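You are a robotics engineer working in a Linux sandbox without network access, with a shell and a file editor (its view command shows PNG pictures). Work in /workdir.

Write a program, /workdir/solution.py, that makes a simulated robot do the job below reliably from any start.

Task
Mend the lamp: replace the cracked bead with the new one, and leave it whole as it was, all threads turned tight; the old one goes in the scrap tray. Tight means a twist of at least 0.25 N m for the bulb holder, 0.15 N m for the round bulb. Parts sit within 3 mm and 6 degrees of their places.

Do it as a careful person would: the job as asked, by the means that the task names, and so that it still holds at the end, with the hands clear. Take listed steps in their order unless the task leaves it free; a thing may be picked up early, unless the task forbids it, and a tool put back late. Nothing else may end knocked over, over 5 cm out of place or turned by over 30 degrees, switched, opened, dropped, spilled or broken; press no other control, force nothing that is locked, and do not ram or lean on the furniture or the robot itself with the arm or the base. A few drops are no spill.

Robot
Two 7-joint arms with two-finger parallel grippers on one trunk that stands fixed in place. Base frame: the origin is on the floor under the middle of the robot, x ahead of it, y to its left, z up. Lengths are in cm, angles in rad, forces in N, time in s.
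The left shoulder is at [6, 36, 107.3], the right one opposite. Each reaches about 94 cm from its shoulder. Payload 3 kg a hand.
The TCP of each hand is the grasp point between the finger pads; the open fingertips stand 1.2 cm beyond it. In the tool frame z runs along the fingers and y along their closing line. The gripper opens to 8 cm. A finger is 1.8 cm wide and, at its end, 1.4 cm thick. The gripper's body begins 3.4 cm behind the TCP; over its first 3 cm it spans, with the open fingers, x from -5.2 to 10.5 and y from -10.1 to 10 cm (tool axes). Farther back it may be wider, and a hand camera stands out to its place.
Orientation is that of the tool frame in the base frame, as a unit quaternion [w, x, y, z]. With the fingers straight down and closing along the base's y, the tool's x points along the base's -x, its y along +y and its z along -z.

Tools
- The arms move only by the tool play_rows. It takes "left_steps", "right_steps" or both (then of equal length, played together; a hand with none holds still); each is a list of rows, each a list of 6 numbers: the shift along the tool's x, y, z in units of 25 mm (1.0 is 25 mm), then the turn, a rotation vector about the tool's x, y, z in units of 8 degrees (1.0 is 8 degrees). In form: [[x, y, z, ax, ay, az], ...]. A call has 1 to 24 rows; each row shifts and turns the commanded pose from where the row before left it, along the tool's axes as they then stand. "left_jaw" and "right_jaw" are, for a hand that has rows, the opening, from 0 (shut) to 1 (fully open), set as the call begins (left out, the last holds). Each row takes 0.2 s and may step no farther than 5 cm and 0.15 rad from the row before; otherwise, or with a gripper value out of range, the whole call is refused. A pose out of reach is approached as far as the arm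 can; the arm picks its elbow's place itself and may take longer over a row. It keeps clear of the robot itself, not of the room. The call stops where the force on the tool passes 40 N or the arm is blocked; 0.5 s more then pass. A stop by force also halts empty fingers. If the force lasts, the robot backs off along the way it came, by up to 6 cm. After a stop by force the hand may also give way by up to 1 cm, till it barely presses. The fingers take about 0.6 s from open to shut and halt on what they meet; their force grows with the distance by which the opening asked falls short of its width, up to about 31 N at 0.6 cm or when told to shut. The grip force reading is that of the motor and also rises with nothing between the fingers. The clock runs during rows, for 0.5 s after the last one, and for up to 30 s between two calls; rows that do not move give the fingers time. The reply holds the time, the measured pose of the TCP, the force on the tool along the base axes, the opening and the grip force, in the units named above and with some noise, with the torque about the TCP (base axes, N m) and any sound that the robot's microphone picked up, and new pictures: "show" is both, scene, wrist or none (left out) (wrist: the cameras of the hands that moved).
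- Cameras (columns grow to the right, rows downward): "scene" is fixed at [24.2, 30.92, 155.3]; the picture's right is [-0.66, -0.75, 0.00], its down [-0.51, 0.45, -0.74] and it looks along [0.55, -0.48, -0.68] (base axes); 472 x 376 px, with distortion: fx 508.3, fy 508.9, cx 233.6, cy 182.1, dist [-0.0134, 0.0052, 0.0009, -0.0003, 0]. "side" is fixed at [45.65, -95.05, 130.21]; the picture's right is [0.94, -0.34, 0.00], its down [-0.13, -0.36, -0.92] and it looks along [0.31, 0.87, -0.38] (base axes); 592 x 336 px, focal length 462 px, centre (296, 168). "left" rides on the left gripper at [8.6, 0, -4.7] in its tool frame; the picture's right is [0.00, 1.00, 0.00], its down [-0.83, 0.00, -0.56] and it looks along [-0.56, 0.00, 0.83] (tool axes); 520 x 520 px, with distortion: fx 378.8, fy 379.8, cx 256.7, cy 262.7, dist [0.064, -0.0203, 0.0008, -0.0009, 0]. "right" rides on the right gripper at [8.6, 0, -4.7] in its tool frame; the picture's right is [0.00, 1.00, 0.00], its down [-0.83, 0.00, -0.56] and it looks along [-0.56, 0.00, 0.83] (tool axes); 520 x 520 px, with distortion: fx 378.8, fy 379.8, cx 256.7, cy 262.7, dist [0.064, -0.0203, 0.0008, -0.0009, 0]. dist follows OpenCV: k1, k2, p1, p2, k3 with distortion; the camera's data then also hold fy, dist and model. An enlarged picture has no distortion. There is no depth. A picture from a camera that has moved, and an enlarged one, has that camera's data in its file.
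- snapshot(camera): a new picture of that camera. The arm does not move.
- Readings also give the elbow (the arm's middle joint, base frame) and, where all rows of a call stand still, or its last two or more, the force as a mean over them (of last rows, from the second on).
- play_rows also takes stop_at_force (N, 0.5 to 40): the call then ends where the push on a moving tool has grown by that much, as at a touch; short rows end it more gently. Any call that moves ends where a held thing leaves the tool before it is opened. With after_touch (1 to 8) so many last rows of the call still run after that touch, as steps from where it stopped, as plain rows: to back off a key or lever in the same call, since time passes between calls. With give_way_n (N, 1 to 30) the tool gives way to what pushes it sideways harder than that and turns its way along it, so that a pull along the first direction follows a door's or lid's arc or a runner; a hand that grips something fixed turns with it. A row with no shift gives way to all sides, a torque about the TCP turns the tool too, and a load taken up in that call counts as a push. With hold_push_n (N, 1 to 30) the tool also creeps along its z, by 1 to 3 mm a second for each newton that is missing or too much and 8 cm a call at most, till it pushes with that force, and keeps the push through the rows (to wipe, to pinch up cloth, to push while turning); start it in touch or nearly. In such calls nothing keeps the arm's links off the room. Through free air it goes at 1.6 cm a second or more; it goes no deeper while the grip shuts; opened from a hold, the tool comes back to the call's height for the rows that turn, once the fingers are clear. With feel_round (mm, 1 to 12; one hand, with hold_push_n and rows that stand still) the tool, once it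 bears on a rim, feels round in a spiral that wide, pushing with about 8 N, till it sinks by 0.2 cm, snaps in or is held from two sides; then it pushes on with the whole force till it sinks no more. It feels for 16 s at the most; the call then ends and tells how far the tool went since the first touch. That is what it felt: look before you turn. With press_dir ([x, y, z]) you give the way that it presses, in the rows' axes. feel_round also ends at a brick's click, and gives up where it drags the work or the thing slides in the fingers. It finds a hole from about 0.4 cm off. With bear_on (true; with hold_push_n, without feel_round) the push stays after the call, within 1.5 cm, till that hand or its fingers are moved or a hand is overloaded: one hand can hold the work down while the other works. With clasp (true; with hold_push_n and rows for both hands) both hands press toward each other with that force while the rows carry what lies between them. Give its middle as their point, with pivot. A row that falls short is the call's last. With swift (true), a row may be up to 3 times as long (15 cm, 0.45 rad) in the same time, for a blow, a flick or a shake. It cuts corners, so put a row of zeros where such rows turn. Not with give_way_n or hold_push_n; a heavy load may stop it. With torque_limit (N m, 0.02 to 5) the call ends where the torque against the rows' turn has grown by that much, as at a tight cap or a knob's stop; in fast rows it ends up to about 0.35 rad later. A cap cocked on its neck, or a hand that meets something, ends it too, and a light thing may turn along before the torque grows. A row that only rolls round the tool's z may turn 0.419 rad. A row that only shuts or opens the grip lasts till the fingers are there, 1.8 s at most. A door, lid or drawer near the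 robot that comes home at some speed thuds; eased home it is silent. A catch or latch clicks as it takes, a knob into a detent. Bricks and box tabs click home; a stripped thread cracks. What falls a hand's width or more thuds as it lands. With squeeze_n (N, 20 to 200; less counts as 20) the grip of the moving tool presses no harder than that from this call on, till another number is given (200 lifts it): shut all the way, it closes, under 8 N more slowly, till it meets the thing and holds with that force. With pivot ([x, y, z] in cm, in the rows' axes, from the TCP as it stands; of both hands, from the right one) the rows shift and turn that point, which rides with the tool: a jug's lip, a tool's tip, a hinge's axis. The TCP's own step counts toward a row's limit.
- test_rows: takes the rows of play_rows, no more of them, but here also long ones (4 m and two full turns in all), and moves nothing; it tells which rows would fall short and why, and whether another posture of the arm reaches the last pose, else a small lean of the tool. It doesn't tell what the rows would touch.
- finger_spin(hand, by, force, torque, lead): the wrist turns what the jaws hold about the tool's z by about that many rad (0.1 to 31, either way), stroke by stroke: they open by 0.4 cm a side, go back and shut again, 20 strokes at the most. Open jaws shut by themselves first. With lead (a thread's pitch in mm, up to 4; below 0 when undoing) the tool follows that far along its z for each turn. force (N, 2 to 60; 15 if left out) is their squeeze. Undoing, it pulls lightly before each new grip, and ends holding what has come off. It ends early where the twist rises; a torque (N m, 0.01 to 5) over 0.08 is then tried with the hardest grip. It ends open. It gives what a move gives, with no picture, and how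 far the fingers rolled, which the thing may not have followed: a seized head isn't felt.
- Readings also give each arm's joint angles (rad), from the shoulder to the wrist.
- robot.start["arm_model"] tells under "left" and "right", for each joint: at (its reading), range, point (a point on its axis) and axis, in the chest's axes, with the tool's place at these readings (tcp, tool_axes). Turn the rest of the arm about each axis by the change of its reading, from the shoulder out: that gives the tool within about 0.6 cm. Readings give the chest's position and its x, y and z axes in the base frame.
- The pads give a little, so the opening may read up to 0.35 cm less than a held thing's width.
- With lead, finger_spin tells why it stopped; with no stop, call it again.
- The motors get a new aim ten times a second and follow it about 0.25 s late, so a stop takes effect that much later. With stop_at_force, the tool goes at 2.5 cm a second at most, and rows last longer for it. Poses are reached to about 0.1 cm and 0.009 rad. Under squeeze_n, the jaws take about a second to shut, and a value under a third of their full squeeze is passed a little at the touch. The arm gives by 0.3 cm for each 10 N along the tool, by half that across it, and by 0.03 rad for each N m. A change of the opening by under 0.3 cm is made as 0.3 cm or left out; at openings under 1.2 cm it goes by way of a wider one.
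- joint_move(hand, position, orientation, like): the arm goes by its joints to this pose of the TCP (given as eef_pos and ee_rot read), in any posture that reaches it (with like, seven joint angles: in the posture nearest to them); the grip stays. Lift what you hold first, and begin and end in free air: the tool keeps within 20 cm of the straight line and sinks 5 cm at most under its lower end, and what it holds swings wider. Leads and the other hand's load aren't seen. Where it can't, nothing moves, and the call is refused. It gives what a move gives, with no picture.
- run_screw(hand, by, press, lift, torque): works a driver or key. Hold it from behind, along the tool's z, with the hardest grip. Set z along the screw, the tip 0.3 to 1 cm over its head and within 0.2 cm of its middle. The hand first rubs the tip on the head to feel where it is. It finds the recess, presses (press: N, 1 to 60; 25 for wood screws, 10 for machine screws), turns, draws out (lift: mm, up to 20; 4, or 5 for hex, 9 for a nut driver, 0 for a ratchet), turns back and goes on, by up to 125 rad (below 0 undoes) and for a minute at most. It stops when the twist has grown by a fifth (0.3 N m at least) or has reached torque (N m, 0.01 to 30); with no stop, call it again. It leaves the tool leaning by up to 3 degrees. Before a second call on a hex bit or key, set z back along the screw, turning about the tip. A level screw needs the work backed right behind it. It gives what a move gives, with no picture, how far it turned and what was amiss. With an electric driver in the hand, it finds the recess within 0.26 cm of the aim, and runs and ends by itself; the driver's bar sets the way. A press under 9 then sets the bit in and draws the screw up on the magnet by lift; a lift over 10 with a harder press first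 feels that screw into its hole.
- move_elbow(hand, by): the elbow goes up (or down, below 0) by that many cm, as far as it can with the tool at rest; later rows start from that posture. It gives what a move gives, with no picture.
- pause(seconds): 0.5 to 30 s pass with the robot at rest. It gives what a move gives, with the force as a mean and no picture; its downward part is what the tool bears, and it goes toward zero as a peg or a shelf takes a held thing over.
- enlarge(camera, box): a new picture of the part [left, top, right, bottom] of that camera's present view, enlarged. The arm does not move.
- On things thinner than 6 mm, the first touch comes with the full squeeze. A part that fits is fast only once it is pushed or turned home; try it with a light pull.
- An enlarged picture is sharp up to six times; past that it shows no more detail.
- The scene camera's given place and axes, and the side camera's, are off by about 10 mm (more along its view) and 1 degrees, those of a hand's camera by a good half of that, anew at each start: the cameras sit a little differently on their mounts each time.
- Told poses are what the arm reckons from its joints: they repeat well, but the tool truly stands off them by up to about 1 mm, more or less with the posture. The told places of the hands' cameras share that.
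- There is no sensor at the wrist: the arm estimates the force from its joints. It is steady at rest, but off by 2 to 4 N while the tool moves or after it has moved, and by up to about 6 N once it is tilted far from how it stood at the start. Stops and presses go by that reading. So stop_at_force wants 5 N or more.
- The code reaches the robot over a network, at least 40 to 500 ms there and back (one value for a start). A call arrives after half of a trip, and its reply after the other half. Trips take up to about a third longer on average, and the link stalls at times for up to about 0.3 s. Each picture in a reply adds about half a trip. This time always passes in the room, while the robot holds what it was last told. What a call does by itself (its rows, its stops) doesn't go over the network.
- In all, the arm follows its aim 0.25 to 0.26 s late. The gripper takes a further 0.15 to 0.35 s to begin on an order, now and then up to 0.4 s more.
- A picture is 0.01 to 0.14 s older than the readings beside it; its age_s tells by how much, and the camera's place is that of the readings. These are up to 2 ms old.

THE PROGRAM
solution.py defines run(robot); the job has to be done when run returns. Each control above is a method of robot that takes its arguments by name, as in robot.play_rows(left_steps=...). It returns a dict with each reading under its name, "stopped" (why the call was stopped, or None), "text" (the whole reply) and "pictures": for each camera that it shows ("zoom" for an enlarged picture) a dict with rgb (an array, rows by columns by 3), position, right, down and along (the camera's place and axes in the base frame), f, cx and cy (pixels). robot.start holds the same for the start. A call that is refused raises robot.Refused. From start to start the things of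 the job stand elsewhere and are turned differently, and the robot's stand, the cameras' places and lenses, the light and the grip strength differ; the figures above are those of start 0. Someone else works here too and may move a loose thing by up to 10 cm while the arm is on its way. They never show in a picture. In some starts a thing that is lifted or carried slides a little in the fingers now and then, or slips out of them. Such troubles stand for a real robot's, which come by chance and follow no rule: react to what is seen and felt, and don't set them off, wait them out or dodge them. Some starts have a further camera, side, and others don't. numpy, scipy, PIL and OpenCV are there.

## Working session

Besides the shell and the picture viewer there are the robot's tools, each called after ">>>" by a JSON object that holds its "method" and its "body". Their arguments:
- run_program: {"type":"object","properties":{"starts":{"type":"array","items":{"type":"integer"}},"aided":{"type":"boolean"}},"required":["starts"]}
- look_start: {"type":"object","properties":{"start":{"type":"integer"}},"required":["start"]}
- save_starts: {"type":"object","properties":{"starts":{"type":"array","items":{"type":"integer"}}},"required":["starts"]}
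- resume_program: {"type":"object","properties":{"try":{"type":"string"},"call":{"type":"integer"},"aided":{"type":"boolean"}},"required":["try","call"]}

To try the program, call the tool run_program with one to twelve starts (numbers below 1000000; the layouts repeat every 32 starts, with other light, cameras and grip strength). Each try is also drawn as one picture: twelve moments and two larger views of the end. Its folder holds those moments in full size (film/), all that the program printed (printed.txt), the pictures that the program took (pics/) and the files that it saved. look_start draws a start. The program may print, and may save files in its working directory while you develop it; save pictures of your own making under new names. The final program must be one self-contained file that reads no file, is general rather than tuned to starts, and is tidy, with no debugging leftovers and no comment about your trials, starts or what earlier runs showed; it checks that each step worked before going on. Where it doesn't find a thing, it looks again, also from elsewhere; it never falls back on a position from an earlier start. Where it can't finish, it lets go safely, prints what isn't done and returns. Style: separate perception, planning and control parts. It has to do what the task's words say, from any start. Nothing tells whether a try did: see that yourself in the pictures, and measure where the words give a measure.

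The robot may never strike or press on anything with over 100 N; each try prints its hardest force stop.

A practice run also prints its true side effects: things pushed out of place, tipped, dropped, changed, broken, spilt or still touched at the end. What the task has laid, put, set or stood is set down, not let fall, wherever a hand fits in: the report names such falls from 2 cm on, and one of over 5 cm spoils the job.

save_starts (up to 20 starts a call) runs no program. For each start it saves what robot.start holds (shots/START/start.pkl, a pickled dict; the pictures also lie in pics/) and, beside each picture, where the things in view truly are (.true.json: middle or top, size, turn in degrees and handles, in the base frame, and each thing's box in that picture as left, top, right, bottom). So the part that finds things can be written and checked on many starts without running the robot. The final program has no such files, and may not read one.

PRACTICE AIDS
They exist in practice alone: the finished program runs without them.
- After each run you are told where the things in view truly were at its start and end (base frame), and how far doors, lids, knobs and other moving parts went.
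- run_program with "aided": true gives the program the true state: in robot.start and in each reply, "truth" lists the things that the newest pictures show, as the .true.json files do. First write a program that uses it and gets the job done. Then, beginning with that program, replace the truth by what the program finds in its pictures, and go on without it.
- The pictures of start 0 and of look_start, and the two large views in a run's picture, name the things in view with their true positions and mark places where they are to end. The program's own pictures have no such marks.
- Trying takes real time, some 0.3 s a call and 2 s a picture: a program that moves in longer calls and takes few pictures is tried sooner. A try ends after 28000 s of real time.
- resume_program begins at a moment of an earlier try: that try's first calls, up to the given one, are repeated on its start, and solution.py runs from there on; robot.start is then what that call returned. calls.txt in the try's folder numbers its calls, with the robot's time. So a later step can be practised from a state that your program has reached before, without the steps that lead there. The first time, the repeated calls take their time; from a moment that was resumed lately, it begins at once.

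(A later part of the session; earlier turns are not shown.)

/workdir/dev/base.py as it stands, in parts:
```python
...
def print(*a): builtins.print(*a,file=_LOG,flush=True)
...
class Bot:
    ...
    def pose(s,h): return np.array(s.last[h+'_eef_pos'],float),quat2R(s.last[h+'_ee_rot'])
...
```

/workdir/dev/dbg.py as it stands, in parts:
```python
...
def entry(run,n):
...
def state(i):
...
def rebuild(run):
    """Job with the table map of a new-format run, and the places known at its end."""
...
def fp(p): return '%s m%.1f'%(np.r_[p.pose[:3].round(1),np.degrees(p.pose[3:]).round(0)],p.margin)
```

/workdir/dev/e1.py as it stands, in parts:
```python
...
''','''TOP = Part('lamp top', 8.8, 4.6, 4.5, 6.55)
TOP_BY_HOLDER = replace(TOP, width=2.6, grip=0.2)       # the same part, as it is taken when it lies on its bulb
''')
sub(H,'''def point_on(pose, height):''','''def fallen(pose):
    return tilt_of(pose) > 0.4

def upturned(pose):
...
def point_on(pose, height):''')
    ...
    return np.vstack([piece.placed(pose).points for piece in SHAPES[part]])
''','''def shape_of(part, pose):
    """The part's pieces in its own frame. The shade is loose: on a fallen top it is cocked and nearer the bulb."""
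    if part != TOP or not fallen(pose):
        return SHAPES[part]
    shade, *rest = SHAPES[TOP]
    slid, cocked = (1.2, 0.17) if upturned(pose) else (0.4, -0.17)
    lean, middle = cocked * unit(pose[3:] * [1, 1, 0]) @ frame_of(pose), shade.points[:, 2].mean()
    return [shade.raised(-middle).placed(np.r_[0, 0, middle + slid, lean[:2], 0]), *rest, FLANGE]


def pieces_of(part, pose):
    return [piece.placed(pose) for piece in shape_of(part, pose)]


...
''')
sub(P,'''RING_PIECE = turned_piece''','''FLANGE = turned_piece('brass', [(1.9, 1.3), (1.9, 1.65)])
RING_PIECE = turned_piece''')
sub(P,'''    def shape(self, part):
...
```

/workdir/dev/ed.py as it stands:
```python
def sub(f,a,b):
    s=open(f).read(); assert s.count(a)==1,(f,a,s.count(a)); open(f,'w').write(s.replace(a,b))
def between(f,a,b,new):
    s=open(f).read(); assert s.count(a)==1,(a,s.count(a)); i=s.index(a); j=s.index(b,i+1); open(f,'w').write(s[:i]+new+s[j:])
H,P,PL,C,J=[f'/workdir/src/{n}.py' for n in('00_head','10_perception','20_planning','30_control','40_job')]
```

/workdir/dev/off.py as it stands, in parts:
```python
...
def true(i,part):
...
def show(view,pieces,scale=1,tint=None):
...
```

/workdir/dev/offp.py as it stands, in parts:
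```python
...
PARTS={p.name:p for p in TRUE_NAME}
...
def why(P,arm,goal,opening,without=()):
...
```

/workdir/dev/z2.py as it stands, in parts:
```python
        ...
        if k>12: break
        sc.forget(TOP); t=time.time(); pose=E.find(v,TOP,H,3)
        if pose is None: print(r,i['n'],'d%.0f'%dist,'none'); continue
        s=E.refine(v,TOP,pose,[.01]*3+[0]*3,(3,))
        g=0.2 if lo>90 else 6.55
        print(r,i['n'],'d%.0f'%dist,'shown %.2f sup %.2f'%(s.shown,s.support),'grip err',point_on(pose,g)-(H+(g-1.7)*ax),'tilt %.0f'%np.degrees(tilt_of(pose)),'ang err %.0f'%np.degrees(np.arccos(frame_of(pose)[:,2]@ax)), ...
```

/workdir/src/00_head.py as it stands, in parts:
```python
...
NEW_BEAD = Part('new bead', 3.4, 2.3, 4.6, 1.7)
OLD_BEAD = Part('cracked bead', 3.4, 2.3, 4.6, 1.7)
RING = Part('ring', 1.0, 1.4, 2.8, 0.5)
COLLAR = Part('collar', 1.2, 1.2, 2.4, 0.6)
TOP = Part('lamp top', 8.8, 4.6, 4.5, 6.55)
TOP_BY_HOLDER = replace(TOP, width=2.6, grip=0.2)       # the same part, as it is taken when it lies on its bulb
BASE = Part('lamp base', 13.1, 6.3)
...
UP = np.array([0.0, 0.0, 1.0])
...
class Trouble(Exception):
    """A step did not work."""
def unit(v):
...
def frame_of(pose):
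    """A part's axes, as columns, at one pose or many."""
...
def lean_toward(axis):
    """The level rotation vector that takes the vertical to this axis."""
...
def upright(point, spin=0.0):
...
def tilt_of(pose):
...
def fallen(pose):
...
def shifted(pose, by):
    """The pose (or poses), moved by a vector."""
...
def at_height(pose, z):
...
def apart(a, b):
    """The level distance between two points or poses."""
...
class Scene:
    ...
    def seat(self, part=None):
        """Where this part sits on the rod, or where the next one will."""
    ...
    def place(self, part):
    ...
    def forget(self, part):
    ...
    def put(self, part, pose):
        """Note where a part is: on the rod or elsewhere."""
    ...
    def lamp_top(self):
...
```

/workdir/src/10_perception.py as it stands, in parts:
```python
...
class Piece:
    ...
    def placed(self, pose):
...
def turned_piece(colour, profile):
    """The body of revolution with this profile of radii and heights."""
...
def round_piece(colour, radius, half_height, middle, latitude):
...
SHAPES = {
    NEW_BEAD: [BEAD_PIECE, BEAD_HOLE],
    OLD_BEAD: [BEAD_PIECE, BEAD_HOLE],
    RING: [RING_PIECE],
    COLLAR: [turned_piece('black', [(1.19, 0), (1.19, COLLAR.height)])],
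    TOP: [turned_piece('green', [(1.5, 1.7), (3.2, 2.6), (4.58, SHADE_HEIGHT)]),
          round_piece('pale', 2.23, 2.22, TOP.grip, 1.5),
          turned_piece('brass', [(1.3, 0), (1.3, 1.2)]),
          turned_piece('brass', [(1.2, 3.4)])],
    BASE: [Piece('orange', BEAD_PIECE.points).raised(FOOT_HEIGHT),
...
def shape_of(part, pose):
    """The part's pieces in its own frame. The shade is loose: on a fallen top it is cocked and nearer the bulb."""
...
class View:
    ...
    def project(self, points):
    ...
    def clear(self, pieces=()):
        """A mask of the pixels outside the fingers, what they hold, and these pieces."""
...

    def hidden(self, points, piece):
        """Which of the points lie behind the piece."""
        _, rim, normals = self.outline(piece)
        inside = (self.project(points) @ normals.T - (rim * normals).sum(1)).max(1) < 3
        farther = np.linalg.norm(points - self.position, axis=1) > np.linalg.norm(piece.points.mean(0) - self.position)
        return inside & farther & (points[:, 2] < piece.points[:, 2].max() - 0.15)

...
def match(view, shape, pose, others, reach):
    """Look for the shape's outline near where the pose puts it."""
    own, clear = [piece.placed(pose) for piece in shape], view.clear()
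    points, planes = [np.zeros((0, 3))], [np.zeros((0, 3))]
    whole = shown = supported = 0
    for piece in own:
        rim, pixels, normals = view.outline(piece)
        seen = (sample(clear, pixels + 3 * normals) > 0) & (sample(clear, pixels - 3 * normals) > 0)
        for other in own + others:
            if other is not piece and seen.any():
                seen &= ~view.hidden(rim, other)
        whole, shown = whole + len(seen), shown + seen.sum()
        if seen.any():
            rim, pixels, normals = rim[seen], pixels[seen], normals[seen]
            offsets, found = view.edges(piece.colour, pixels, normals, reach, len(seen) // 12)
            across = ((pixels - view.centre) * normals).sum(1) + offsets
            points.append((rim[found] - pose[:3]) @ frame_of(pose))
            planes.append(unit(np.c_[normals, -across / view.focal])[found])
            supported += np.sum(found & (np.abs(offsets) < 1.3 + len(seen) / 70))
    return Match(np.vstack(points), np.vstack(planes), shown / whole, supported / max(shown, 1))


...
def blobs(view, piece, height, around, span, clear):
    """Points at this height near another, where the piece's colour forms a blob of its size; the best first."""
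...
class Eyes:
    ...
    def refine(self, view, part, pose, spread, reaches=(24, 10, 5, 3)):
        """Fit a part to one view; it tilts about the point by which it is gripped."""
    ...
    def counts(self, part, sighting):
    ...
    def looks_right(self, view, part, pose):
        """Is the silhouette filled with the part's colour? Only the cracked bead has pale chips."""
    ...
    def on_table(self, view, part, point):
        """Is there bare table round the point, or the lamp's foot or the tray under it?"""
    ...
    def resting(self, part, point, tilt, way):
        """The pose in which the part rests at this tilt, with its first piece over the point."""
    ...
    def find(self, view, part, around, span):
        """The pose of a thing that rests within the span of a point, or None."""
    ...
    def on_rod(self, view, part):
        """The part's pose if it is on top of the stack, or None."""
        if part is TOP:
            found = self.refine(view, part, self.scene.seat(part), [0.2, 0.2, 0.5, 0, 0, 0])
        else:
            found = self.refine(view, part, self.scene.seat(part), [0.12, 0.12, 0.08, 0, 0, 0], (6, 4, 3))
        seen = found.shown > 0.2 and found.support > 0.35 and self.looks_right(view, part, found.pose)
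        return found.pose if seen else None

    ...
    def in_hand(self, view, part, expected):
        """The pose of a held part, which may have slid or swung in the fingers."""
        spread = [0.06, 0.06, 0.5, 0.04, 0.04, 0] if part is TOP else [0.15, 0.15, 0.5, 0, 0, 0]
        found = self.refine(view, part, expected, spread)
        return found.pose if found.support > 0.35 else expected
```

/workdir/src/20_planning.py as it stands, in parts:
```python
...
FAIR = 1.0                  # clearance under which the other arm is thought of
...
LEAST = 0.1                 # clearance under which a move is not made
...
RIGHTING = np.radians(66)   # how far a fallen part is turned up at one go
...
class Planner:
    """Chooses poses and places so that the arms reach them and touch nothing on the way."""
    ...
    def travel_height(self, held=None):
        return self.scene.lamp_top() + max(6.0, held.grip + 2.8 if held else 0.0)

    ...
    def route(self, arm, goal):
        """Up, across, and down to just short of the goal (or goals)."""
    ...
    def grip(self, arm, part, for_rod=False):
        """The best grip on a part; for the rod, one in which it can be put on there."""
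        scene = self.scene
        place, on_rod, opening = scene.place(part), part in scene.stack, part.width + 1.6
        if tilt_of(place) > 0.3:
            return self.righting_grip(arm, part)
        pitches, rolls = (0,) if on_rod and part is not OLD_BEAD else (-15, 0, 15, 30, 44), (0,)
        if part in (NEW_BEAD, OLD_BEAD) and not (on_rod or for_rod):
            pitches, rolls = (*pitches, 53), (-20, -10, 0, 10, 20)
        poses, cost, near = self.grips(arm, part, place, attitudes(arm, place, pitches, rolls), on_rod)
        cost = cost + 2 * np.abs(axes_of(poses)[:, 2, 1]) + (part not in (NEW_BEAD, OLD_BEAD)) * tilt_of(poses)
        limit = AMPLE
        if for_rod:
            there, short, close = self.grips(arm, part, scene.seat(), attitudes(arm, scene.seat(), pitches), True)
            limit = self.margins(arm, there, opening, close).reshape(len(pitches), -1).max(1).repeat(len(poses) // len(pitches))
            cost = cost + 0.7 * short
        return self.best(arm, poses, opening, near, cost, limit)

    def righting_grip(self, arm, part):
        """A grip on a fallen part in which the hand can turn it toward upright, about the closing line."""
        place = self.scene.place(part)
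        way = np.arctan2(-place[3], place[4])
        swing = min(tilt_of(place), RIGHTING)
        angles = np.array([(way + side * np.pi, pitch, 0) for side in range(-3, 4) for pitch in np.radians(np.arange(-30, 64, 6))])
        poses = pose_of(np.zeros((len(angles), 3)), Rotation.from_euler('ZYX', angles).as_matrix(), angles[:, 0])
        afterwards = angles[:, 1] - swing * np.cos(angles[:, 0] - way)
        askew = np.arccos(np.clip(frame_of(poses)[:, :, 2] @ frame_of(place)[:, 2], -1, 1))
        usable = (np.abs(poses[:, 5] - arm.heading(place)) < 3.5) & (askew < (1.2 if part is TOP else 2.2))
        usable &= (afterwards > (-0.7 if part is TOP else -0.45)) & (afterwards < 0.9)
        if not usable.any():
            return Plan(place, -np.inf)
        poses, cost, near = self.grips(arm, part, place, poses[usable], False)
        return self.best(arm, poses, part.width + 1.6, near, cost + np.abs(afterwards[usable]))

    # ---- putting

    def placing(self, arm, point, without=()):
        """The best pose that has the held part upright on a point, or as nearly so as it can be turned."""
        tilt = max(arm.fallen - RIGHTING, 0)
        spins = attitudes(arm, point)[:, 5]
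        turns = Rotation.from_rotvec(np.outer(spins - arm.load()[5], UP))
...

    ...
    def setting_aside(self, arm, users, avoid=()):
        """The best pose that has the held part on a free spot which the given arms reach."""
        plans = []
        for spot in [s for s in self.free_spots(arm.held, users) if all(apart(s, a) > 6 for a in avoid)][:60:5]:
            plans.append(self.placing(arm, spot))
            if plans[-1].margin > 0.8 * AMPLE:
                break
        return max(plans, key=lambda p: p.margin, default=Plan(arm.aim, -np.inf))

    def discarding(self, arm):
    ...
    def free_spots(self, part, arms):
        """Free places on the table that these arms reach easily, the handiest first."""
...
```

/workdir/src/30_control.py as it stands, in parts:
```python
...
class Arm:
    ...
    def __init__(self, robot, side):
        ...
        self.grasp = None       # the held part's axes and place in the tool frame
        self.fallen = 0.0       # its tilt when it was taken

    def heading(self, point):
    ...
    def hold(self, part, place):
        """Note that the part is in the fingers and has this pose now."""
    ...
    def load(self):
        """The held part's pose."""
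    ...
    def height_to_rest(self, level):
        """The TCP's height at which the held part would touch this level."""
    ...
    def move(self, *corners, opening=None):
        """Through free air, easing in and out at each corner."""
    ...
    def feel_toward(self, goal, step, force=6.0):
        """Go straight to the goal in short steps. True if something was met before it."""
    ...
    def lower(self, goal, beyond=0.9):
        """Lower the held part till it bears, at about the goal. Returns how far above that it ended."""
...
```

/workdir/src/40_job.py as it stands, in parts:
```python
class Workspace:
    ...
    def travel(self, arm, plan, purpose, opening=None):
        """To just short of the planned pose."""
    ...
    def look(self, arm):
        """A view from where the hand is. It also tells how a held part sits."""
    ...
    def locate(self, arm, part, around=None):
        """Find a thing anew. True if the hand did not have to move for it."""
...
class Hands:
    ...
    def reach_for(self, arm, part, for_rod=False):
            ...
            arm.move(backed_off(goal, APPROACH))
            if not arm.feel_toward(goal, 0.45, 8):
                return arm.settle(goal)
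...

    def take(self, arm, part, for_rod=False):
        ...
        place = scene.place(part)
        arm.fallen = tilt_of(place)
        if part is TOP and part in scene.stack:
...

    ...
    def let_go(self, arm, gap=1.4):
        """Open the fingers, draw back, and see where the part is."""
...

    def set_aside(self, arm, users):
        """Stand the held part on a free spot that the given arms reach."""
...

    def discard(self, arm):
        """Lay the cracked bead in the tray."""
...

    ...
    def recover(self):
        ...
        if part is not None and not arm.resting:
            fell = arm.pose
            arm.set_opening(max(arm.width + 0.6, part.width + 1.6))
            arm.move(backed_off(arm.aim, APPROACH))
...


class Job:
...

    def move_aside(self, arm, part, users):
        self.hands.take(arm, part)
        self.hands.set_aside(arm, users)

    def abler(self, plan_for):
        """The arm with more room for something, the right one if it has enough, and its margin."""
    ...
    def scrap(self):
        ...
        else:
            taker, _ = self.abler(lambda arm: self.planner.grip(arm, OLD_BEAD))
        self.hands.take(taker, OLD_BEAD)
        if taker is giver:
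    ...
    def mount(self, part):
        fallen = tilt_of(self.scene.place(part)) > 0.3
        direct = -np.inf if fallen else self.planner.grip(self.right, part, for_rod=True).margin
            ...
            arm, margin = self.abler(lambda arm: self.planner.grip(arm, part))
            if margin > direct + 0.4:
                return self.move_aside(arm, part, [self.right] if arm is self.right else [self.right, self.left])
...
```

```bash
cd /workdir/dev && cat > z3.py <<'E'
from dbg import *
ims=[]
for a in sys.argv[1:]:
    r,n=a.split(':'); i=entry('025_start'+r,int(n)); sc,E,v=state(i); sc.forget(TOP)
    H,B=(np.array(i['truth'][n]['centre']) for n in('bulb holder','round bulb')); ax=unit(B-H)
    t=np.r_[H-1.7*ax,lean_toward(ax),0]
    s=E.refine(v,TOP,t,[1.5,1.5,.1,.2,.2,0]); key=SHAPES[TOP][0]
    bl=blobs(v,key,74+key.points[:,2].mean(),H,3,v.clear())
    print(a,'shown %.2f sup %.2f'%(s.shown,s.support),(s.pose-t)[:3],'right',E.looks_right(v,TOP,s.pose),'blobs',[((b-pieces_of(TOP,t)[0].points.mean(0)).round(1),bool(E.on_table(v,TOP,b))) for b in bl][:2],
      'rest dz %.2f'%(E.resting(TOP,H,np.radians(130 if upturned(t) else 61),0)[2]-t[2]))
    im=show(v,pieces_of(TOP,s.pose),1); p=v.project(H+ax); h=int(2600/np.linalg.norm(H-v.position))
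    ims.append(cv2.warpAffine(im,np.array([[150/h,0,150-150/h*p[0]],[0,150/h,150-150/h*p[1]]]),(300,300),flags=cv2.INTER_CUBIC))
while len(ims)%4: ims.append(ims[0]*0)
cv2.imwrite('/workdir/view/m.png',np.vstack([np.hstack(ims[k:k+4]) for k in range(0,len(ims),4)]))
E
python z3.py 0:129 0:199 0:316 0:338 1:303 1:305 1:307 1:317 2:132 2:139 2:153 2:230
```

```text
0:129 shown 0.42 sup 0.45 [-0.04 -0.1   0.13] right True blobs [(array([0.8, 0.1, 0.2]), True)] rest dz 0.09
0:199 shown 0.69 sup 0.51 [-0.01 -0.09  0.17] right True blobs [(array([-0.1,  0.1,  0.2]), True)] rest dz 0.14
0:316 shown 0.79 sup 0.50 [-0.24 -0.12  0.42] right True blobs [(array([ 0.3, -0.3,  0.1]), True)] rest dz 0.15
0:338 shown 0.78 sup 0.47 [ 0.12 -0.1  -0.04] right True blobs [(array([ 0.3, -0.3,  0.1]), True)] rest dz 0.15
1:303 shown 0.61 sup 0.46 [ 0.11  0.32 -0.2 ] right True blobs [(array([ 0.1,  0.7, -1. ]), True)] rest dz 0.28
1:305 shown 0.64 sup 0.73 [-0.24  0.05  0.36] right True blobs [(array([ 0.1,  5.3, -1. ]), True)] rest dz 0.27
1:307 shown 0.63 sup 0.56 [-0.07 -0.08  0.36] right True blobs [(array([ 0.1,  1.6, -1. ]), True)] rest dz 0.21
1:317 shown 0.57 sup 0.61 [-0.15 -0.14  0.35] right True blobs [(array([ 0.1,  2.5, -1. ]), True)] rest dz 0.26
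2:132 shown 0.62 sup 0.78 [-0.18  0.17 -0.42] right True blobs [(array([-3.2, -0.1, -1.3]), True)] rest dz -0.57
2:139 shown 0.63 sup 0.70 [-0.22  0.08 -0.33] right True blobs [(array([-6. ,  0.8, -1.3]), True)] rest dz -0.66
2:153 shown 0.66 sup 0.61 [-0.19  0.1  -0.51] right True blobs [(array([-2.3, -0.1, -1.3]), True)] rest dz -0.65
2:230 shown 0.24 sup 0.81 [-0.14 -0.02 -0.44] right True blobs [] rest dz -0.54
```

View /workdir/view/m.png

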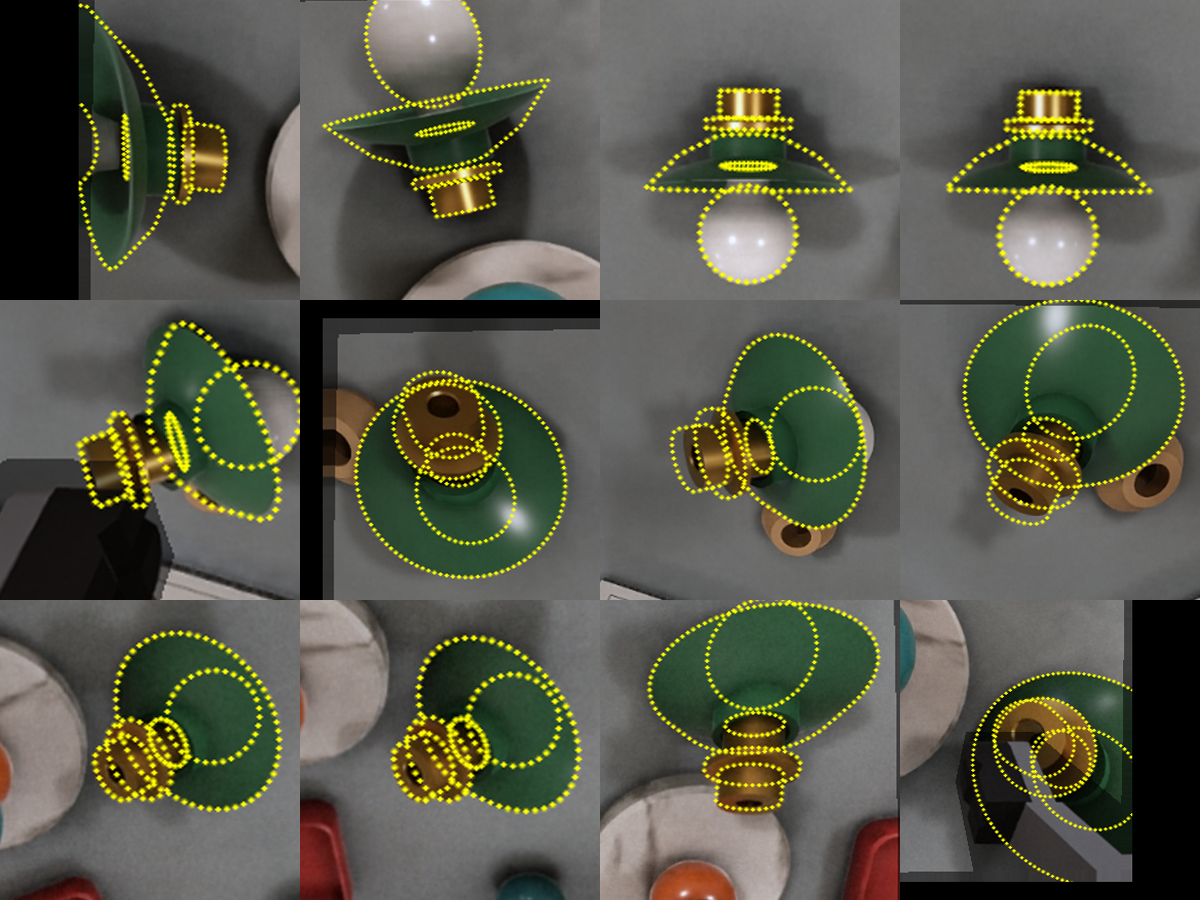

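```bash
cd /workdir/dev && cat > e2.py <<'E'
from ed import *
sub(H,"replace(TOP, width=2.6, grip=0.2) ","replace(TOP, width=3.8, grip=1.45)")
sub(H,"tilt_of(pose) > 0.4","tilt_of(pose) > 0.6")
between(P,"def shape_of(part, pose):","def pieces_of",'''def shape_of(part, pose):
    """The part's pieces in its own frame. A fallen top shows its side, and its loose shade is cocked."""
    if part != TOP or not fallen(pose):
        return SHAPES[part]
    slid, cocked = (1.2, 0.17) if upturned(pose) else (0.35, -0.17)
    lean = cocked * unit(pose[3:] * [1, 1, 0]) @ frame_of(pose)
    return [piece.placed(np.r_[0, 0, 2.85 + slid, lean[:2], 0]) for piece in LOOSE_SHADE] + [BULB, NUT, FLANGE]


''')
sub(P,"FLANGE = turned_piece('brass', [(1.9, 1.3), (1.9, 1.65)])\n",'''BULB = round_piece('pale', 2.23, 2.22, TOP.grip, 1.5)
NUT = turned_piece('brass', [(1.3, 0), (1.3, 1.2)])
FLANGE = turned_piece('brass', [(1.9, 1.3), (1.9, 1.65)])
LOOSE_SHADE = [turned_piece('green', [(1.55, -0.2), (3.3, 0.35), (4.58, 1.1), (4.58, 1.2)]),
               turned_piece('green', [(1.55, -1.2), (1.55, -0.1)])]
''')
sub(P,'''          round_piece('pale', 2.23, 2.22, TOP.grip, 1.5),
          turned_piece('brass', [(1.3, 0), (1.3, 1.2)]),
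          turned_piece('brass', [(1.2, 3.4)])],''','''          BULB, NUT, turned_piece('brass', [(1.2, 3.4)])],''')
sub(P,'''    def hidden(self, points, piece):
        """Which of the points lie behind the piece."""
''','''    def hidden(self, points, piece, alike):
        """Which of the points lie behind the piece, or before it if it is too much alike to show an edge."""
''')
sub(P,"return inside & farther & (points[:, 2] < piece.points[:, 2].max() - 0.15)","return inside & (alike | farther & (points[:, 2] < piece.points[:, 2].max() - 0.15))")
sub(P,"seen &= ~view.hidden(rim, other)","seen &= ~view.hidden(rim, other, fallen(pose) and other.colour == piece.colour)")
E
python e2.py && sed -i 's/pose=E.find(v,TOP,H,3)/pose=E.find(v,TOP,H-1.7*ax,3); pose=E.find(v,TOP,H,40) if pose is None else pose/; s/g=0.2 if/g=1.45 if/' z2.py && python z2.py
```

```text
025_start0 127 d31 shown 0.53 sup 0.96 grip err [ 0.   -0.21  0.19] tilt 62 ang err 1 t1.1
025_start0 129 d23 shown 0.32 sup 0.67 grip err [ 0.04 -0.1   0.12] tilt 62 ang err 2 t1.2
025_start0 199 d22 shown 0.63 sup 0.65 grip err [-0.02 -0.1   0.17] tilt 62 ang err 1 t1.3
025_start0 254 d17 none
025_start0 316 d29 shown 0.68 sup 0.75 grip err [-0.06 -0.06  0.11] tilt 62 ang err 3 t1.2
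025_start0 318 d30 shown 0.53 sup 0.90 grip err [ 0.1  -0.04  0.05] tilt 60 ang err 1 t1.3
025_start0 321 d30 none
025_start0 331 d27 shown 0.63 sup 0.66 grip err [-0.02  0.03  0.11] tilt 62 ang err 3 t1.2
025_start0 333 d25 shown 0.52 sup 0.98 grip err [ 0.1  -0.07  0.05] tilt 62 ang err 3 t1.3
025_start0 338 d31 shown 0.71 sup 0.73 grip err [ 0.02 -0.06  0.06] tilt 60 ang err 1 t1.3
025_start0 340 d30 none
025_start0 347 d30 shown 0.59 sup 0.81 grip err [ 0.07 -0.15  0.  ] tilt 61 ang err 2 t1.3
025_start1 303 d34 none
025_start1 305 d21 none
025_start1 307 d23 none
025_start1 310 d26 shown 0.46 sup 0.69 grip err [ 0.06 -0.24  0.29] tilt 131 ang err 5 t3.9
025_start1 317 d21 shown 0.36 sup 0.50 grip err [-3.77  4.72 -0.28] tilt 124 ang err 97 t3.8
025_start1 319 d38 shown 0.43 sup 0.71 grip err [-0.71 -0.32  0.24] tilt 131 ang err 8 t1.4
025_start1 344 d25 shown 0.46 sup 0.69 grip err [ 0.06 -0.24  0.24] tilt 132 ang err 6 t3.9
025_start1 349 d36 shown 0.31 sup 0.78 grip err [-0.63 -0.36  0.25] tilt 132 ang err 7 t1.4
025_start2 132 d30 shown 0.46 sup 0.93 grip err [-0.3   0.18 -0.53] tilt 129 ang err 6 t2.7
025_start2 134 d27 shown 0.59 sup 0.63 grip err [-0.21  0.09 -0.27] tilt 134 ang err 1 t1.4
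025_start2 136 d24 shown 0.47 sup 0.81 grip err [-0.26 -0.02 -0.54] tilt 130 ang err 5 t3.8
025_start2 139 d31 shown 0.45 sup 0.81 grip err [-0.4   0.23 -0.5 ] tilt 131 ang err 5 t2.7
025_start2 145 d27 shown 0.35 sup 0.71 grip err [-0.27  0.08 -0.57] tilt 129 ang err 6 t1.2
025_start2 147 d25 shown 0.36 sup 0.79 grip err [-0.35  0.23 -0.41] tilt 131 ang err 5 t2.5
025_start2 149 d32 none
025_start2 151 d28 none
025_start2 153 d22 shown 0.52 sup 0.70 grip err [-0.27  0.17 -0.63] tilt 129 ang err 6 t2.6
025_start2 230 d18 none
025_start2 273 d27 shown 0.61 sup 0.62 grip err [-0.2   0.1  -0.29] tilt 134 ang err 1 t1.3
025_start2 275 d27 shown 0.46 sup 0.93 grip err [-0.35  0.21 -0.5 ] tilt 130 ang err 5 t2.7
```

```bash
cd /workdir/dev && python z3.py 0:254 0:321 0:340 0:331 1:303 1:305 1:307 1:317 2:149 2:151 2:134 0:199
```

```text
0:254 shown 0.53 sup 0.89 [ 0.08 -0.07  0.16] right True blobs [(array([-0.1,  2.4, -0.2]), True)] rest dz 0.20
0:321 shown 0.53 sup 0.89 [ 0.05 -0.24  0.1 ] right True blobs [(array([-1.1,  2.5, -0.3]), True)] rest dz 0.24
0:340 shown 0.55 sup 0.84 [ 0.02 -0.07  0.12] right True blobs [(array([-1.1, -3. , -0.3]), True)] rest dz 0.24
0:331 shown 0.64 sup 0.68 [-0.16  0.02  0.37] right True blobs [(array([-1.1, -0.3, -0.3]), True)] rest dz 0.24
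1:303 shown 0.49 sup 0.53 [-0.17  0.14  0.29] right True blobs [(array([ 0.2,  0.2, -0.5]), True)] rest dz 0.27
1:305 shown 0.48 sup 0.86 [-0.17  0.07  0.3 ] right True blobs [(array([ 0.2,  4.8, -0.5]), True)] rest dz 0.26
1:307 shown 0.47 sup 0.65 [-0.02 -0.08  0.28] right True blobs [(array([ 0.2,  1.2, -0.5]), True)] rest dz 0.20
1:317 shown 0.42 sup 0.66 [-0.07 -0.14  0.25] right True blobs [(array([ 0.2,  2.1, -0.5]), True)] rest dz 0.25
2:149 shown 0.75 sup 0.41 [-0.44  0.08 -0.52] right True blobs [(array([-0.1, -0. , -0.8]), True)] rest dz -0.62
2:151 shown 0.51 sup 0.64 [-0.26  0.   -0.22] right True blobs [(array([-1.9, -0. , -0.8]), True)] rest dz -0.66
2:134 shown 0.60 sup 0.63 [-0.25  0.01 -0.13] right True blobs [(array([-1. , -0. , -0.8]), True)] rest dz -0.66
0:199 shown 0.63 sup 0.68 [-0.01 -0.15  0.11] right True blobs [(array([-0.1,  0.6, -0.2]), True)] rest dz 0.24
```

View /workdir/view/m.png

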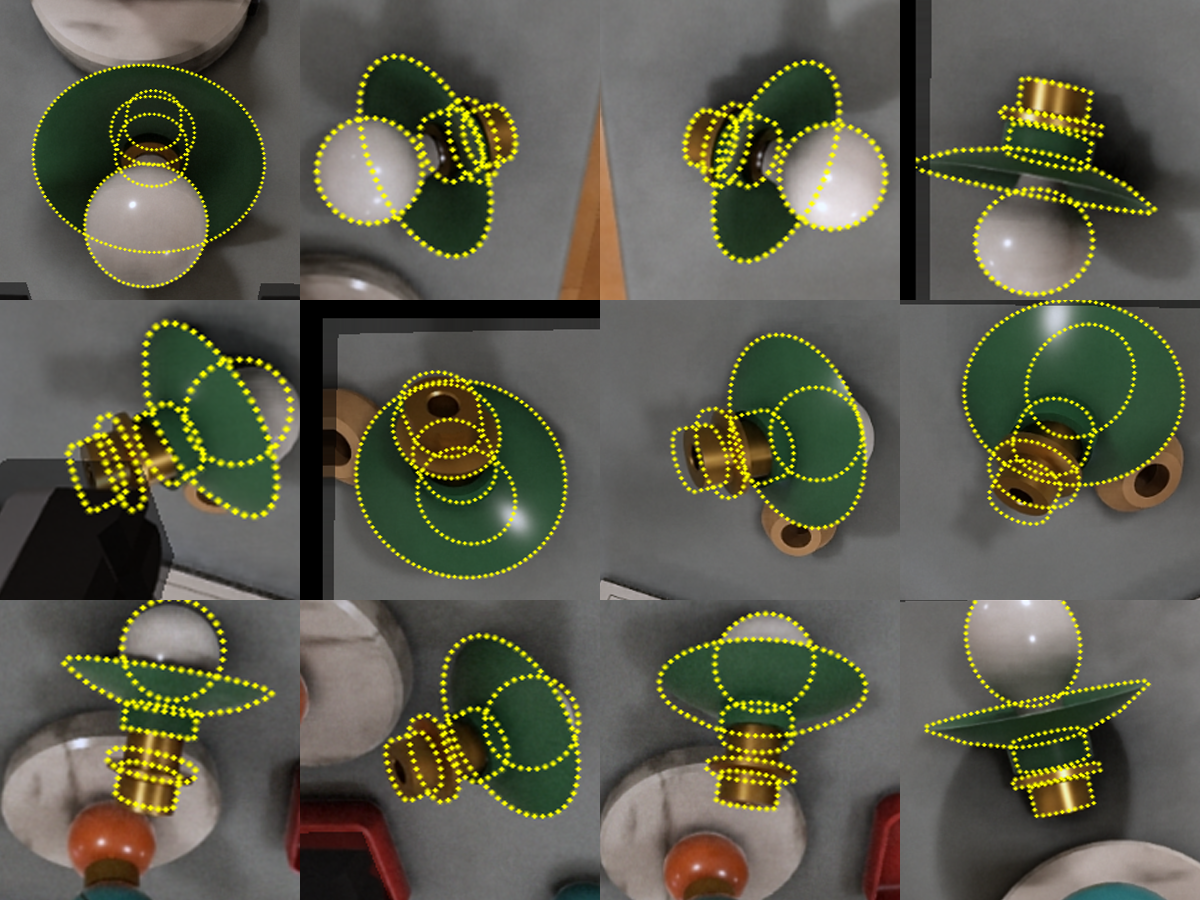

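```bash
cd /workdir/dev && cat > e3.py <<'E'
from ed import *
between(P,"        if not any(self.counts(part, s) and s.support > 0.85 for s in found):","        found = [s for s in found if self.counts",'''        if not any(self.counts(part, s) and s.support > 0.85 for s in found):
            lying = [self.resting(part, p, tilt, way) for p in points[:3] for tilt in self.TILTS.get(part, ())
                     for way in np.arange(8) * np.pi / 4]
            reaches = (48, 24, 10, 5, 3) if part == TOP else (24, 10, 5, 3)
            found += [self.refine(view, part, pose, [1.5, 1.5, 0.1, 0.2, 0.2, 0], reaches)
                      for pose in lying + [around] * int(fallen(around))]
''')
E
python e3.py && sed -i 's/pose=E.find(v,TOP,H-1.7\*ax,3); pose=E.find(v,TOP,H,40)/pose=E.find(v,TOP,upright(H-1.7*ax),3); pose=E.find(v,TOP,upright(H),40)/' z2.py && python z2.py | cut -c9-; grep -n "\.find(\|\.spot(\|locate(" ../src/*.py | cut -c1-150
```

```text
t0 127 d31 shown 0.53 sup 0.96 grip err [ 0.   -0.21  0.19] tilt 62 ang err 1 t1.4
t0 129 d23 shown 0.32 sup 0.66 grip err [ 0.03 -0.1   0.13] tilt 62 ang err 2 t1.4
t0 199 d22 shown 0.63 sup 0.66 grip err [-0.02 -0.1   0.17] tilt 62 ang err 1 t1.7
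t0 254 d17 shown 0.53 sup 0.89 grip err [ 0.03 -0.14  0.04] tilt 62 ang err 1 t1.7
t0 316 d29 shown 0.68 sup 0.75 grip err [-0.06 -0.06  0.11] tilt 62 ang err 3 t1.6
t0 318 d30 shown 0.52 sup 0.90 grip err [ 0.09 -0.05  0.04] tilt 60 ang err 1 t1.7
t0 321 d30 shown 0.53 sup 0.89 grip err [ 0.12 -0.16  0.01] tilt 61 ang err 2 t1.6
t0 331 d27 shown 0.63 sup 0.66 grip err [-0.02  0.03  0.11] tilt 62 ang err 3 t1.6
t0 333 d25 shown 0.52 sup 0.98 grip err [ 0.1  -0.07  0.05] tilt 62 ang err 3 t1.7
t0 338 d31 shown 0.69 sup 0.74 grip err [ 0.04 -0.06  0.06] tilt 60 ang err 1 t1.8
t0 340 d30 shown 0.55 sup 0.84 grip err [ 0.08 -0.04  0.04] tilt 60 ang err 1 t1.9
t0 347 d30 shown 0.59 sup 0.81 grip err [ 0.07 -0.14 -0.  ] tilt 61 ang err 2 t1.8
t1 303 d34 none
t1 305 d21 shown 0.48 sup 0.87 grip err [-0.18 -0.01  0.14] tilt 133 ang err 7 t3.5
t1 307 d23 none
t1 310 d26 shown 0.46 sup 0.69 grip err [ 0.06 -0.24  0.29] tilt 131 ang err 5 t1.8
t1 317 d21 none
t1 319 d38 shown 0.43 sup 0.67 grip err [-0.61 -0.28  0.23] tilt 131 ang err 7 t1.7
t1 344 d25 shown 0.46 sup 0.71 grip err [ 0.04 -0.22  0.32] tilt 132 ang err 5 t1.7
t1 349 d36 shown 0.30 sup 0.80 grip err [-0.59 -0.35  0.28] tilt 132 ang err 7 t1.6
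t2 132 d30 shown 0.46 sup 0.93 grip err [-0.3   0.18 -0.53] tilt 129 ang err 6 t1.7
t2 134 d27 shown 0.59 sup 0.64 grip err [-0.21  0.09 -0.27] tilt 134 ang err 1 t2.1
t2 136 d24 shown 0.47 sup 0.81 grip err [-0.26 -0.02 -0.55] tilt 130 ang err 5 t5.0
t2 139 d31 shown 0.45 sup 0.81 grip err [-0.4   0.23 -0.5 ] tilt 131 ang err 5 t1.8
t2 145 d27 shown 0.35 sup 0.72 grip err [-0.27  0.08 -0.57] tilt 129 ang err 6 t1.7
t2 147 d25 shown 0.36 sup 0.80 grip err [-0.35  0.23 -0.42] tilt 131 ang err 5 t3.5
t2 149 d32 none
t2 151 d28 none
t2 153 d22 shown 0.52 sup 0.70 grip err [-0.27  0.17 -0.63] tilt 129 ang err 6 t3.3
t2 230 d18 none
t2 273 d27 shown 0.61 sup 0.62 grip err [-0.2   0.09 -0.29] tilt 134 ang err 1 t1.7
t2 275 d27 shown 0.46 sup 0.91 grip err [-0.35  0.21 -0.51] tilt 130 ang err 5 t1.7
../src/10_perception.py:480:        pose = found.pose if self.counts(BASE, found) else self.find(view, BASE, found.pose, 20)
../src/10_perception.py:496:            pose = without.find(view, part, around, span) if pose is None else pose
../src/40_job.py:74:    def locate(self, arm, part, around=None):
../src/40_job.py:79:            if self.eyes.spot(view, part, around):
../src/40_job.py:109:            if not any(eyes.spot(view, part, scene.places[BASE]) for view in views[::-1]):
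../src/40_job.py:110:                self.locate(arm, part)
../src/40_job.py:242:            if not self.space.locate(arm, part):
../src/40_job.py:286:        self.space.locate(arm, part, place)
../src/40_job.py:309:            if self.space.locate(arm, TRAY) and apart(scene.places[TRAY], planned) < 1.0:
../src/40_job.py:336:            if self.space.locate(arm, BASE) and self.thread_on(arm):
../src/40_job.py:362:            self.space.locate(arm, part, scene.things().get(part, fell))
../src/40_job.py:390:                return f'finding the {part.name}', lambda: self.space.locate(self.space.active, part)
```

```bash
cd /workdir/dev && cat > e4.py <<'E'
from ed import *
sub(P,'''        if part is TOP:
            found = self.refine(view, part, self.scene.seat(part), [0.2''','''        if part == TOP:
            found = self.refine(view, part, self.scene.seat(part), [0.2''')
sub(P,'''swung in the fingers."""
''','''swung in the fingers."""
        if fallen(expected):
            return expected
''')
sub(PL,"return self.scene.lamp_top() + max(6.0, held.grip + 2.8 if held else 0.0)","return self.scene.lamp_top() + (TOP.grip + 2.8 if held == TOP else 6.0)")
sub(PL,"        if tilt_of(place) > 0.3:\n","        if fallen(place):\n")
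sub(PL,'''        usable = (np.abs(poses[:, 5] - arm.heading(place)) < 3.5) & (askew < (1.2 if part is TOP else 2.2))
''','''        # The palm must keep clear of the top's shade: on the bulb's side of it, or on the holder's.
        least, most = (0, 1.2) if part is TOP else (1.65, 2.2) if part is TOP_BY_HOLDER else (0, 2.2)
        usable = (np.abs(poses[:, 5] - arm.heading(place)) < 3.5) & (askew >= least) & (askew < most)
''')
sub(PL,"tilt = max(arm.fallen - RIGHTING, 0)","tilt = max(arm.taken_at - RIGHTING, 0)")
sub(C,"self.fallen = 0.0       # its tilt when it was taken","self.taken_at = 0.0     # its tilt when it was taken")
sub(J,"arm.fallen = tilt_of(place)","arm.taken_at = tilt_of(place)")
sub(PL,'''which the given arms reach."""
        plans = []
        for spot in [s for s in self.free_spots(arm.held, users) if all(apart(s, a) > 6 for a in avoid)][:60:5]:
''','''which the given arms reach.

        The spot keeps its distance from each of the (point, distance) pairs that are to be avoided.
        """
        spots = [s for s in self.free_spots(arm.held, users) if all(apart(s, point) > far for point, far in avoid)]
        plans = []
        for spot in spots[:60:5]:
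''')
sub(PL,'''    # ---- putting
''','''    def hindrance(self, arm, part):
        """The loose part without which this one could be taken, or None."""
        places, room = self.scene.places, {}
        for other in {TOP, NEW_BEAD, COLLAR, RING} & set(places) - {part}:
            cleared = replace(self.scene, places={p: pose for p, pose in places.items() if p != other})
            room[other] = Planner(cleared).grip(arm, part).margin
        return max((other for other in room if room[other] > LEAST), key=room.get, default=None)

    # ---- putting
''')
between(J,"            if not self.space.locate(arm, part):\n                continue\n            error","            if not arm.feel_toward(goal, 0.45, 8)",'''            stayed = self.space.locate(arm, part)
            error = point_on(self.scene.place(part), part.grip) - point_on(planned, part.grip)
            if np.linalg.norm(error) > 0.8 or np.linalg.norm((self.scene.place(part) - planned)[3:5]) > 0.2:
                continue
            goal = shifted(plan.pose, error)
            arm.move(*self.planner.route(arm, goal)[2 * stayed:], opening=part.width + 1.6)
''')
between(J,"    def set_aside(self, arm, users):","    def discard(",'''    def set_aside(self, arm, users, avoid=()):
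        """Stand the held part on a free spot that the given arms reach."""
        part = arm.held
        for _ in range(3):
            plan = self.planner.setting_aside(arm, users, avoid)
            self.space.travel(arm, plan, f'set the {part.name} down')
            self.space.look(arm)
            goal = at_height(plan.pose, arm.height_to_rest(self.scene.table.level))
            arm.move(shifted(goal, 3 * UP))
            if arm.lower(goal) < (1.4 if fallen(arm.load()) else 0.6):
                return self.let_go(arm)
            avoid = [*avoid, (goal, 6)]
        raise Trouble(f'something is in the way wherever the {part.name} is to stand')

''')
sub(J,"fell = arm.pose\n","fell = upright(arm.pose)\n")
sub(J,'''    def move_aside(self, arm, part, users):
        self.hands.take(arm, part)
        self.hands.set_aside(arm, users)
''','''    def move_aside(self, arm, part, users, avoid=()):
        self.hands.take(arm, part)
        self.hands.set_aside(arm, users, avoid)

    def make_room(self, part):
        """Move away what keeps the hand from a part."""
        other = self.planner.hindrance(self.right, part)
        if other is None:
            raise Trouble(f'there is no room to take the {part.name}')
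        self.move_aside(self.right, other, [self.right], [(self.scene.place(part), 16)])
''')
sub(J,'''            taker, _ = self.abler(lambda arm: self.planner.grip(arm, OLD_BEAD))
''','''            taker, margin = self.abler(lambda arm: self.planner.grip(arm, OLD_BEAD))
            if margin < LEAST:
                return self.make_room(OLD_BEAD)
''')
between(J,"        fallen = tilt_of(self.scene.place(part)) > 0.3","            if margin > direct + 0.4",'''        place = self.scene.place(part)
        if part is TOP and upturned(place):
            part = TOP_BY_HOLDER
        direct = -np.inf if fallen(place) else self.planner.grip(self.right, part, for_rod=True).margin
        if direct < FAIR:
            arm, margin = self.abler(lambda arm: self.planner.grip(arm, part))
            if max(margin, direct) < LEAST:
                return self.make_room(part)
''')
E
python e4.py && cd .. && grep -n "arm.fallen\|\.fallen" dev/hooks.py src/*.py; cat > dev/q4.py <<'E'
from dbg import *
for r,part in ((30,RING),(1,TOP_BY_HOLDER),(2,TOP_BY_HOLDER),(6,COLLAR)):
    J,d=rebuild(f'025_start{r}'); sc=J.scene; P=J.planner; R,L=J.right,J.left
    last=[i for i in d if i['cam']=='right' and part.name in i['state']['places']][-1]; s2,_,_=state(last); sc.places=s2.places; sc.stack=s2.stack
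    if part==TOP:
        H,B=(np.array(last['truth'][n]['centre']) for n in('bulb holder','round bulb')); ax=unit(B-H); sc.places[TOP]=np.r_[H-1.7*ax,lean_toward(ax),0]
    put(R,upright([*sc.places[BASE][:2],102],1)); put(L,upright([36,45,113])); L.resting=True
    p=P.grip(R,part); print(r,{k.name:v[:3].round(1).tolist() for k,v in sc.places.items()},'\n  grip',fp(p),'hind',P.hindrance(R,part))
    print('     ',why(P,R,p.pose,part.width+1.6,(part,)))
    if part==TOP:
        put(R,p.pose); R.taken_at=tilt_of(sc.place(part)); R.hold(part,sc.place(part)); sc.forget(part); print('  aside',fp(P.setting_aside(R,[R])))
E
cd dev && python q4.py
```

```text
30 {'lamp base': [69.3, -7.9, 73.9], 'lamp top': [67.7, -24.4, 74.0], 'collar': [64.5, -39.1, 74.0], 'ring': [79.3, -54.9, 75.3], 'scrap tray': [83.2, -1.8, 74.0], 'cracked bead': [82.4, -1.2, 74.4]} 
  grip [ 78.5 -54.8  75.8  -4.  -30.   -8. ] m-5.2 hind None
      leg2 fing -2.8 body -0.1(#8 [ 74. -46.  85.]) above 5.0 q4 1.82 lim 0.57(6) short 0.00
      leg3 fing -5.2 body -2.2(#7 [ 77. -48.  81.]) above 0.7 q4 1.65 lim 0.58(6) short 0.00
1 {'lamp base': [68.3, 3.7, 73.9], 'lamp top': [66.4, -12.8, 74.0], 'scrap tray': [82.6, 12.8, 74.1], 'cracked bead': [83.4, 13.7, 74.4]} 
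  grip [ 66.4 -12.8  76.    0.    0.   21. ] m2.5 hind None
      leg2 fing 29.0 body 6.1(#8 [64. -5. 87.]) above 11.1 q4 1.82 lim 1.06(2) short 0.00
      leg3 fing 23.5 body 4.5(#8 [64. -5. 82.]) above 6.1 q4 1.79 lim 0.95(2) short 0.00
  aside [ 66.5 -12.8  75.9   0.    0.   21. ] m2.5
2 {'lamp base': [78.0, -6.4, 73.7], 'scrap tray': [74.1, 8.1, 73.8], 'cracked bead': [75.5, 8.0, 74.3], 'lamp top': [71.0, -8.0, 80.9]} 
  grip [ 69.7  -8.1  80.3   3.  -30.    7. ] m2.5 hind None
      leg2 fing 29.8 body 9.9(#14 [67. -8. 92.]) above 9.6 q4 2.04 lim 0.59(6) short 0.00
      leg3 fing 15.3 body 5.7(#14 [69. -8. 88.]) above 5.3 q4 1.91 lim 0.57(6) short 0.00
  aside [ 66.5 -19.8  77.    5.   36.   -8. ] m2.5
6 {'lamp base': [74.5, -18.8, 73.9], 'lamp top': [69.9, -33.9, 74.0], 'scrap tray': [87.0, -6.2, 73.9], 'cracked bead': [87.3, -5.9, 74.4], 'collar': [83.4, -53.2, 73.9]} 
  grip [ 83.2 -53.2  75.6   1.  -30.  182. ] m-4.4 hind None
      leg2 fing 1.2 body -2.1(#15 [ 86. -53.  89.]) above 8.8 q4 1.60 lim 0.39(7) short 0.00
      leg3 fing -4.4 body -2.1(#15 [ 88. -53.  85.]) above 4.4 q4 1.41 lim 0.37(7) short 0.00
```

```bash
cd /workdir && cat runs/025_start30/printed.txt; grep -n "spot view ring\|DROPPED\|END brass\|^! take" runs/025_start30/log.txt | awk '{k=$0; sub(/^[0-9]+:/,"",k); if(k!=p) print substr($0,1,190); p=k}' | head -30
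```

```text
Trouble with taking the ring off: the ring slipped out of the fingers.
Trouble with putting the ring on: there is no room to take the ring.
Trouble with putting the ring on: there is no room to take the ring.
Trouble with putting the ring on: there is no room to take the ring.
Trouble with putting the ring on: there is no room to take the ring.
The lamp is not mended: the work stopped at putting the ring on.
234:< spot view ring [69.27 -7.87 83.9   0.    0.    0.  ] = True ROD [69.3  -7.88 83.89  0.    0.    0.  ] ERR [ 0.1   0.12 -0.11] tilt 0/0 
247:DROPPED ring set_aside [69.74, -18.57, 92.85] ['heard: thud']
257:< spot view ring [ 70.55 -36.46  80.13  -0.     0.    -0.61] = False None  
264:< spot view ring [ 70.55 -36.46  80.13  -0.     0.    -0.61] = False None  cpu 1.0
271:< spot view ring [ 70.55 -36.46  80.13  -0.     0.    -0.61] = True [ 79.26 -54.88  75.3   -0.21  -1.45   3.14] ERR [  9.17 -39.41   0.86] tilt 83/0 
381:! take Trouble there is no room to take the ring
389:< spot view ring [ 79.26 -54.88  75.3   -0.21  -1.45   3.14] = True [ 69.69 -15.65  75.35  -1.56   0.     1.57] ERR [0.09 0.25 0.85] tilt 89/0 cpu 1.1
416:! take Trouble there is no room to take the ring
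424:< spot view ring [ 69.69 -15.65  75.35  -1.56   0.     1.57] = True [ 69.62 -14.77  75.47   1.79   0.01   4.71] ERR [0.02 0.14 0.86] tilt 102/0 
438:! take Trouble there is no room to take the ring
457:END brass ring [69.6, -15.4, 74.5] tilt 0 yaw -172.0
```

```bash
cd /workdir/dev && sed -n '255,272p;386,389p;421,424p' ../runs/025_start30/log.txt | grep -o "^ *\[[0-9]*\].*show\|^< spot.*" | cut -c1-60 | tr '\n' ' '; cat > z4.py <<'E'
from dbg import *
ims=[]; r=sys.argv[1]; part=PARTS[sys.argv[2]]
for n in sys.argv[3:]:
    i=entry(r,int(n)); sc,E,v=state(i); sc.forget(part); t=true(i,part)
    s=E.refine(v,part,t,[1.5,1.5,.04,0,0,0]); f=E.find(v,part,upright(sc.places[BASE]),40)
    print(n,'true-seeded shown %.2f sup %.2f'%(s.shown,s.support),(s.pose-t)[:3],E.looks_right(v,part,s.pose),'find',f, f is not None and E.refine(v,part,f,[.01]*3+[0]*3,(3,)).support)
    for pose in (s.pose,f):
        if pose is None: ims.append(np.zeros((260,260,3),np.uint8)); continue
        c=point_on(pose,part.height/2); im=show(v,pieces_of(part,pose),3); p=3*v.project(c); h=3*1500/np.linalg.norm(c-v.position)
        ims.append(cv2.warpAffine(im,np.array([[130/h,0,130-130/h*p[0]],[0,130/h,130-130/h*p[1]]]),(260,260),flags=cv2.INTER_CUBIC))
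cv2.imwrite('/workdir/view/m.png',np.vstack([np.hstack(ims[k::2]) for k in (0,1)]))
E
python - <<'E'
import json
for l in open('/workdir/runs/025_start30/index.jsonl'):
    i=json.loads(l)
    if 'ring' in i['label'] and 'locate' in i['label']: print(i['n'],end=' ')
E
```

```text
      [164] 266.9 r n1 show < spot view ring [ 70.55 -36.46  80.13  -0.     0.    -0.61]       [166] 271.1 r n1 show < spot view ring [ 70.55 -36.46  80.13  -0.     0.    -0.61]       [168] 277.8 r n1 show < spot view ring [ 70.55 -36.46  80.13  -0.     0.    -0.61]       [216] 388.4 r n1 show < spot view ring [ 79.26 -54.88  75.3   -0.21  -1.45   3.14]       [228] 419.1 l n1 show < spot view ring [ 69.69 -15.65  75.35  -1.56   0.     1.57] 153 164 166 168 216 228 
```

```bash
cd /workdir/dev && python z4.py 025_start30 ring 164 166 168 216 228
```

```text
164 true-seeded shown 0.00 sup 0.00 [0. 0. 0.] False find None False
166 true-seeded shown 0.32 sup 0.62 [0.04 0.06 0.  ] True find None False
168 true-seeded shown 0.00 sup 0.00 [0. 0. 0.] False find None False
216 true-seeded shown 0.67 sup 0.89 [ 0.11  0.16 -0.  ] True find [ 69.68 -15.66  75.26  -1.54   0.01   1.57] 0.7368421052631579
228 true-seeded shown 0.67 sup 1.00 [-0.04  0.1  -0.  ] True find [ 69.61 -14.8   75.38   1.8    0.01   4.71] 1.0
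```

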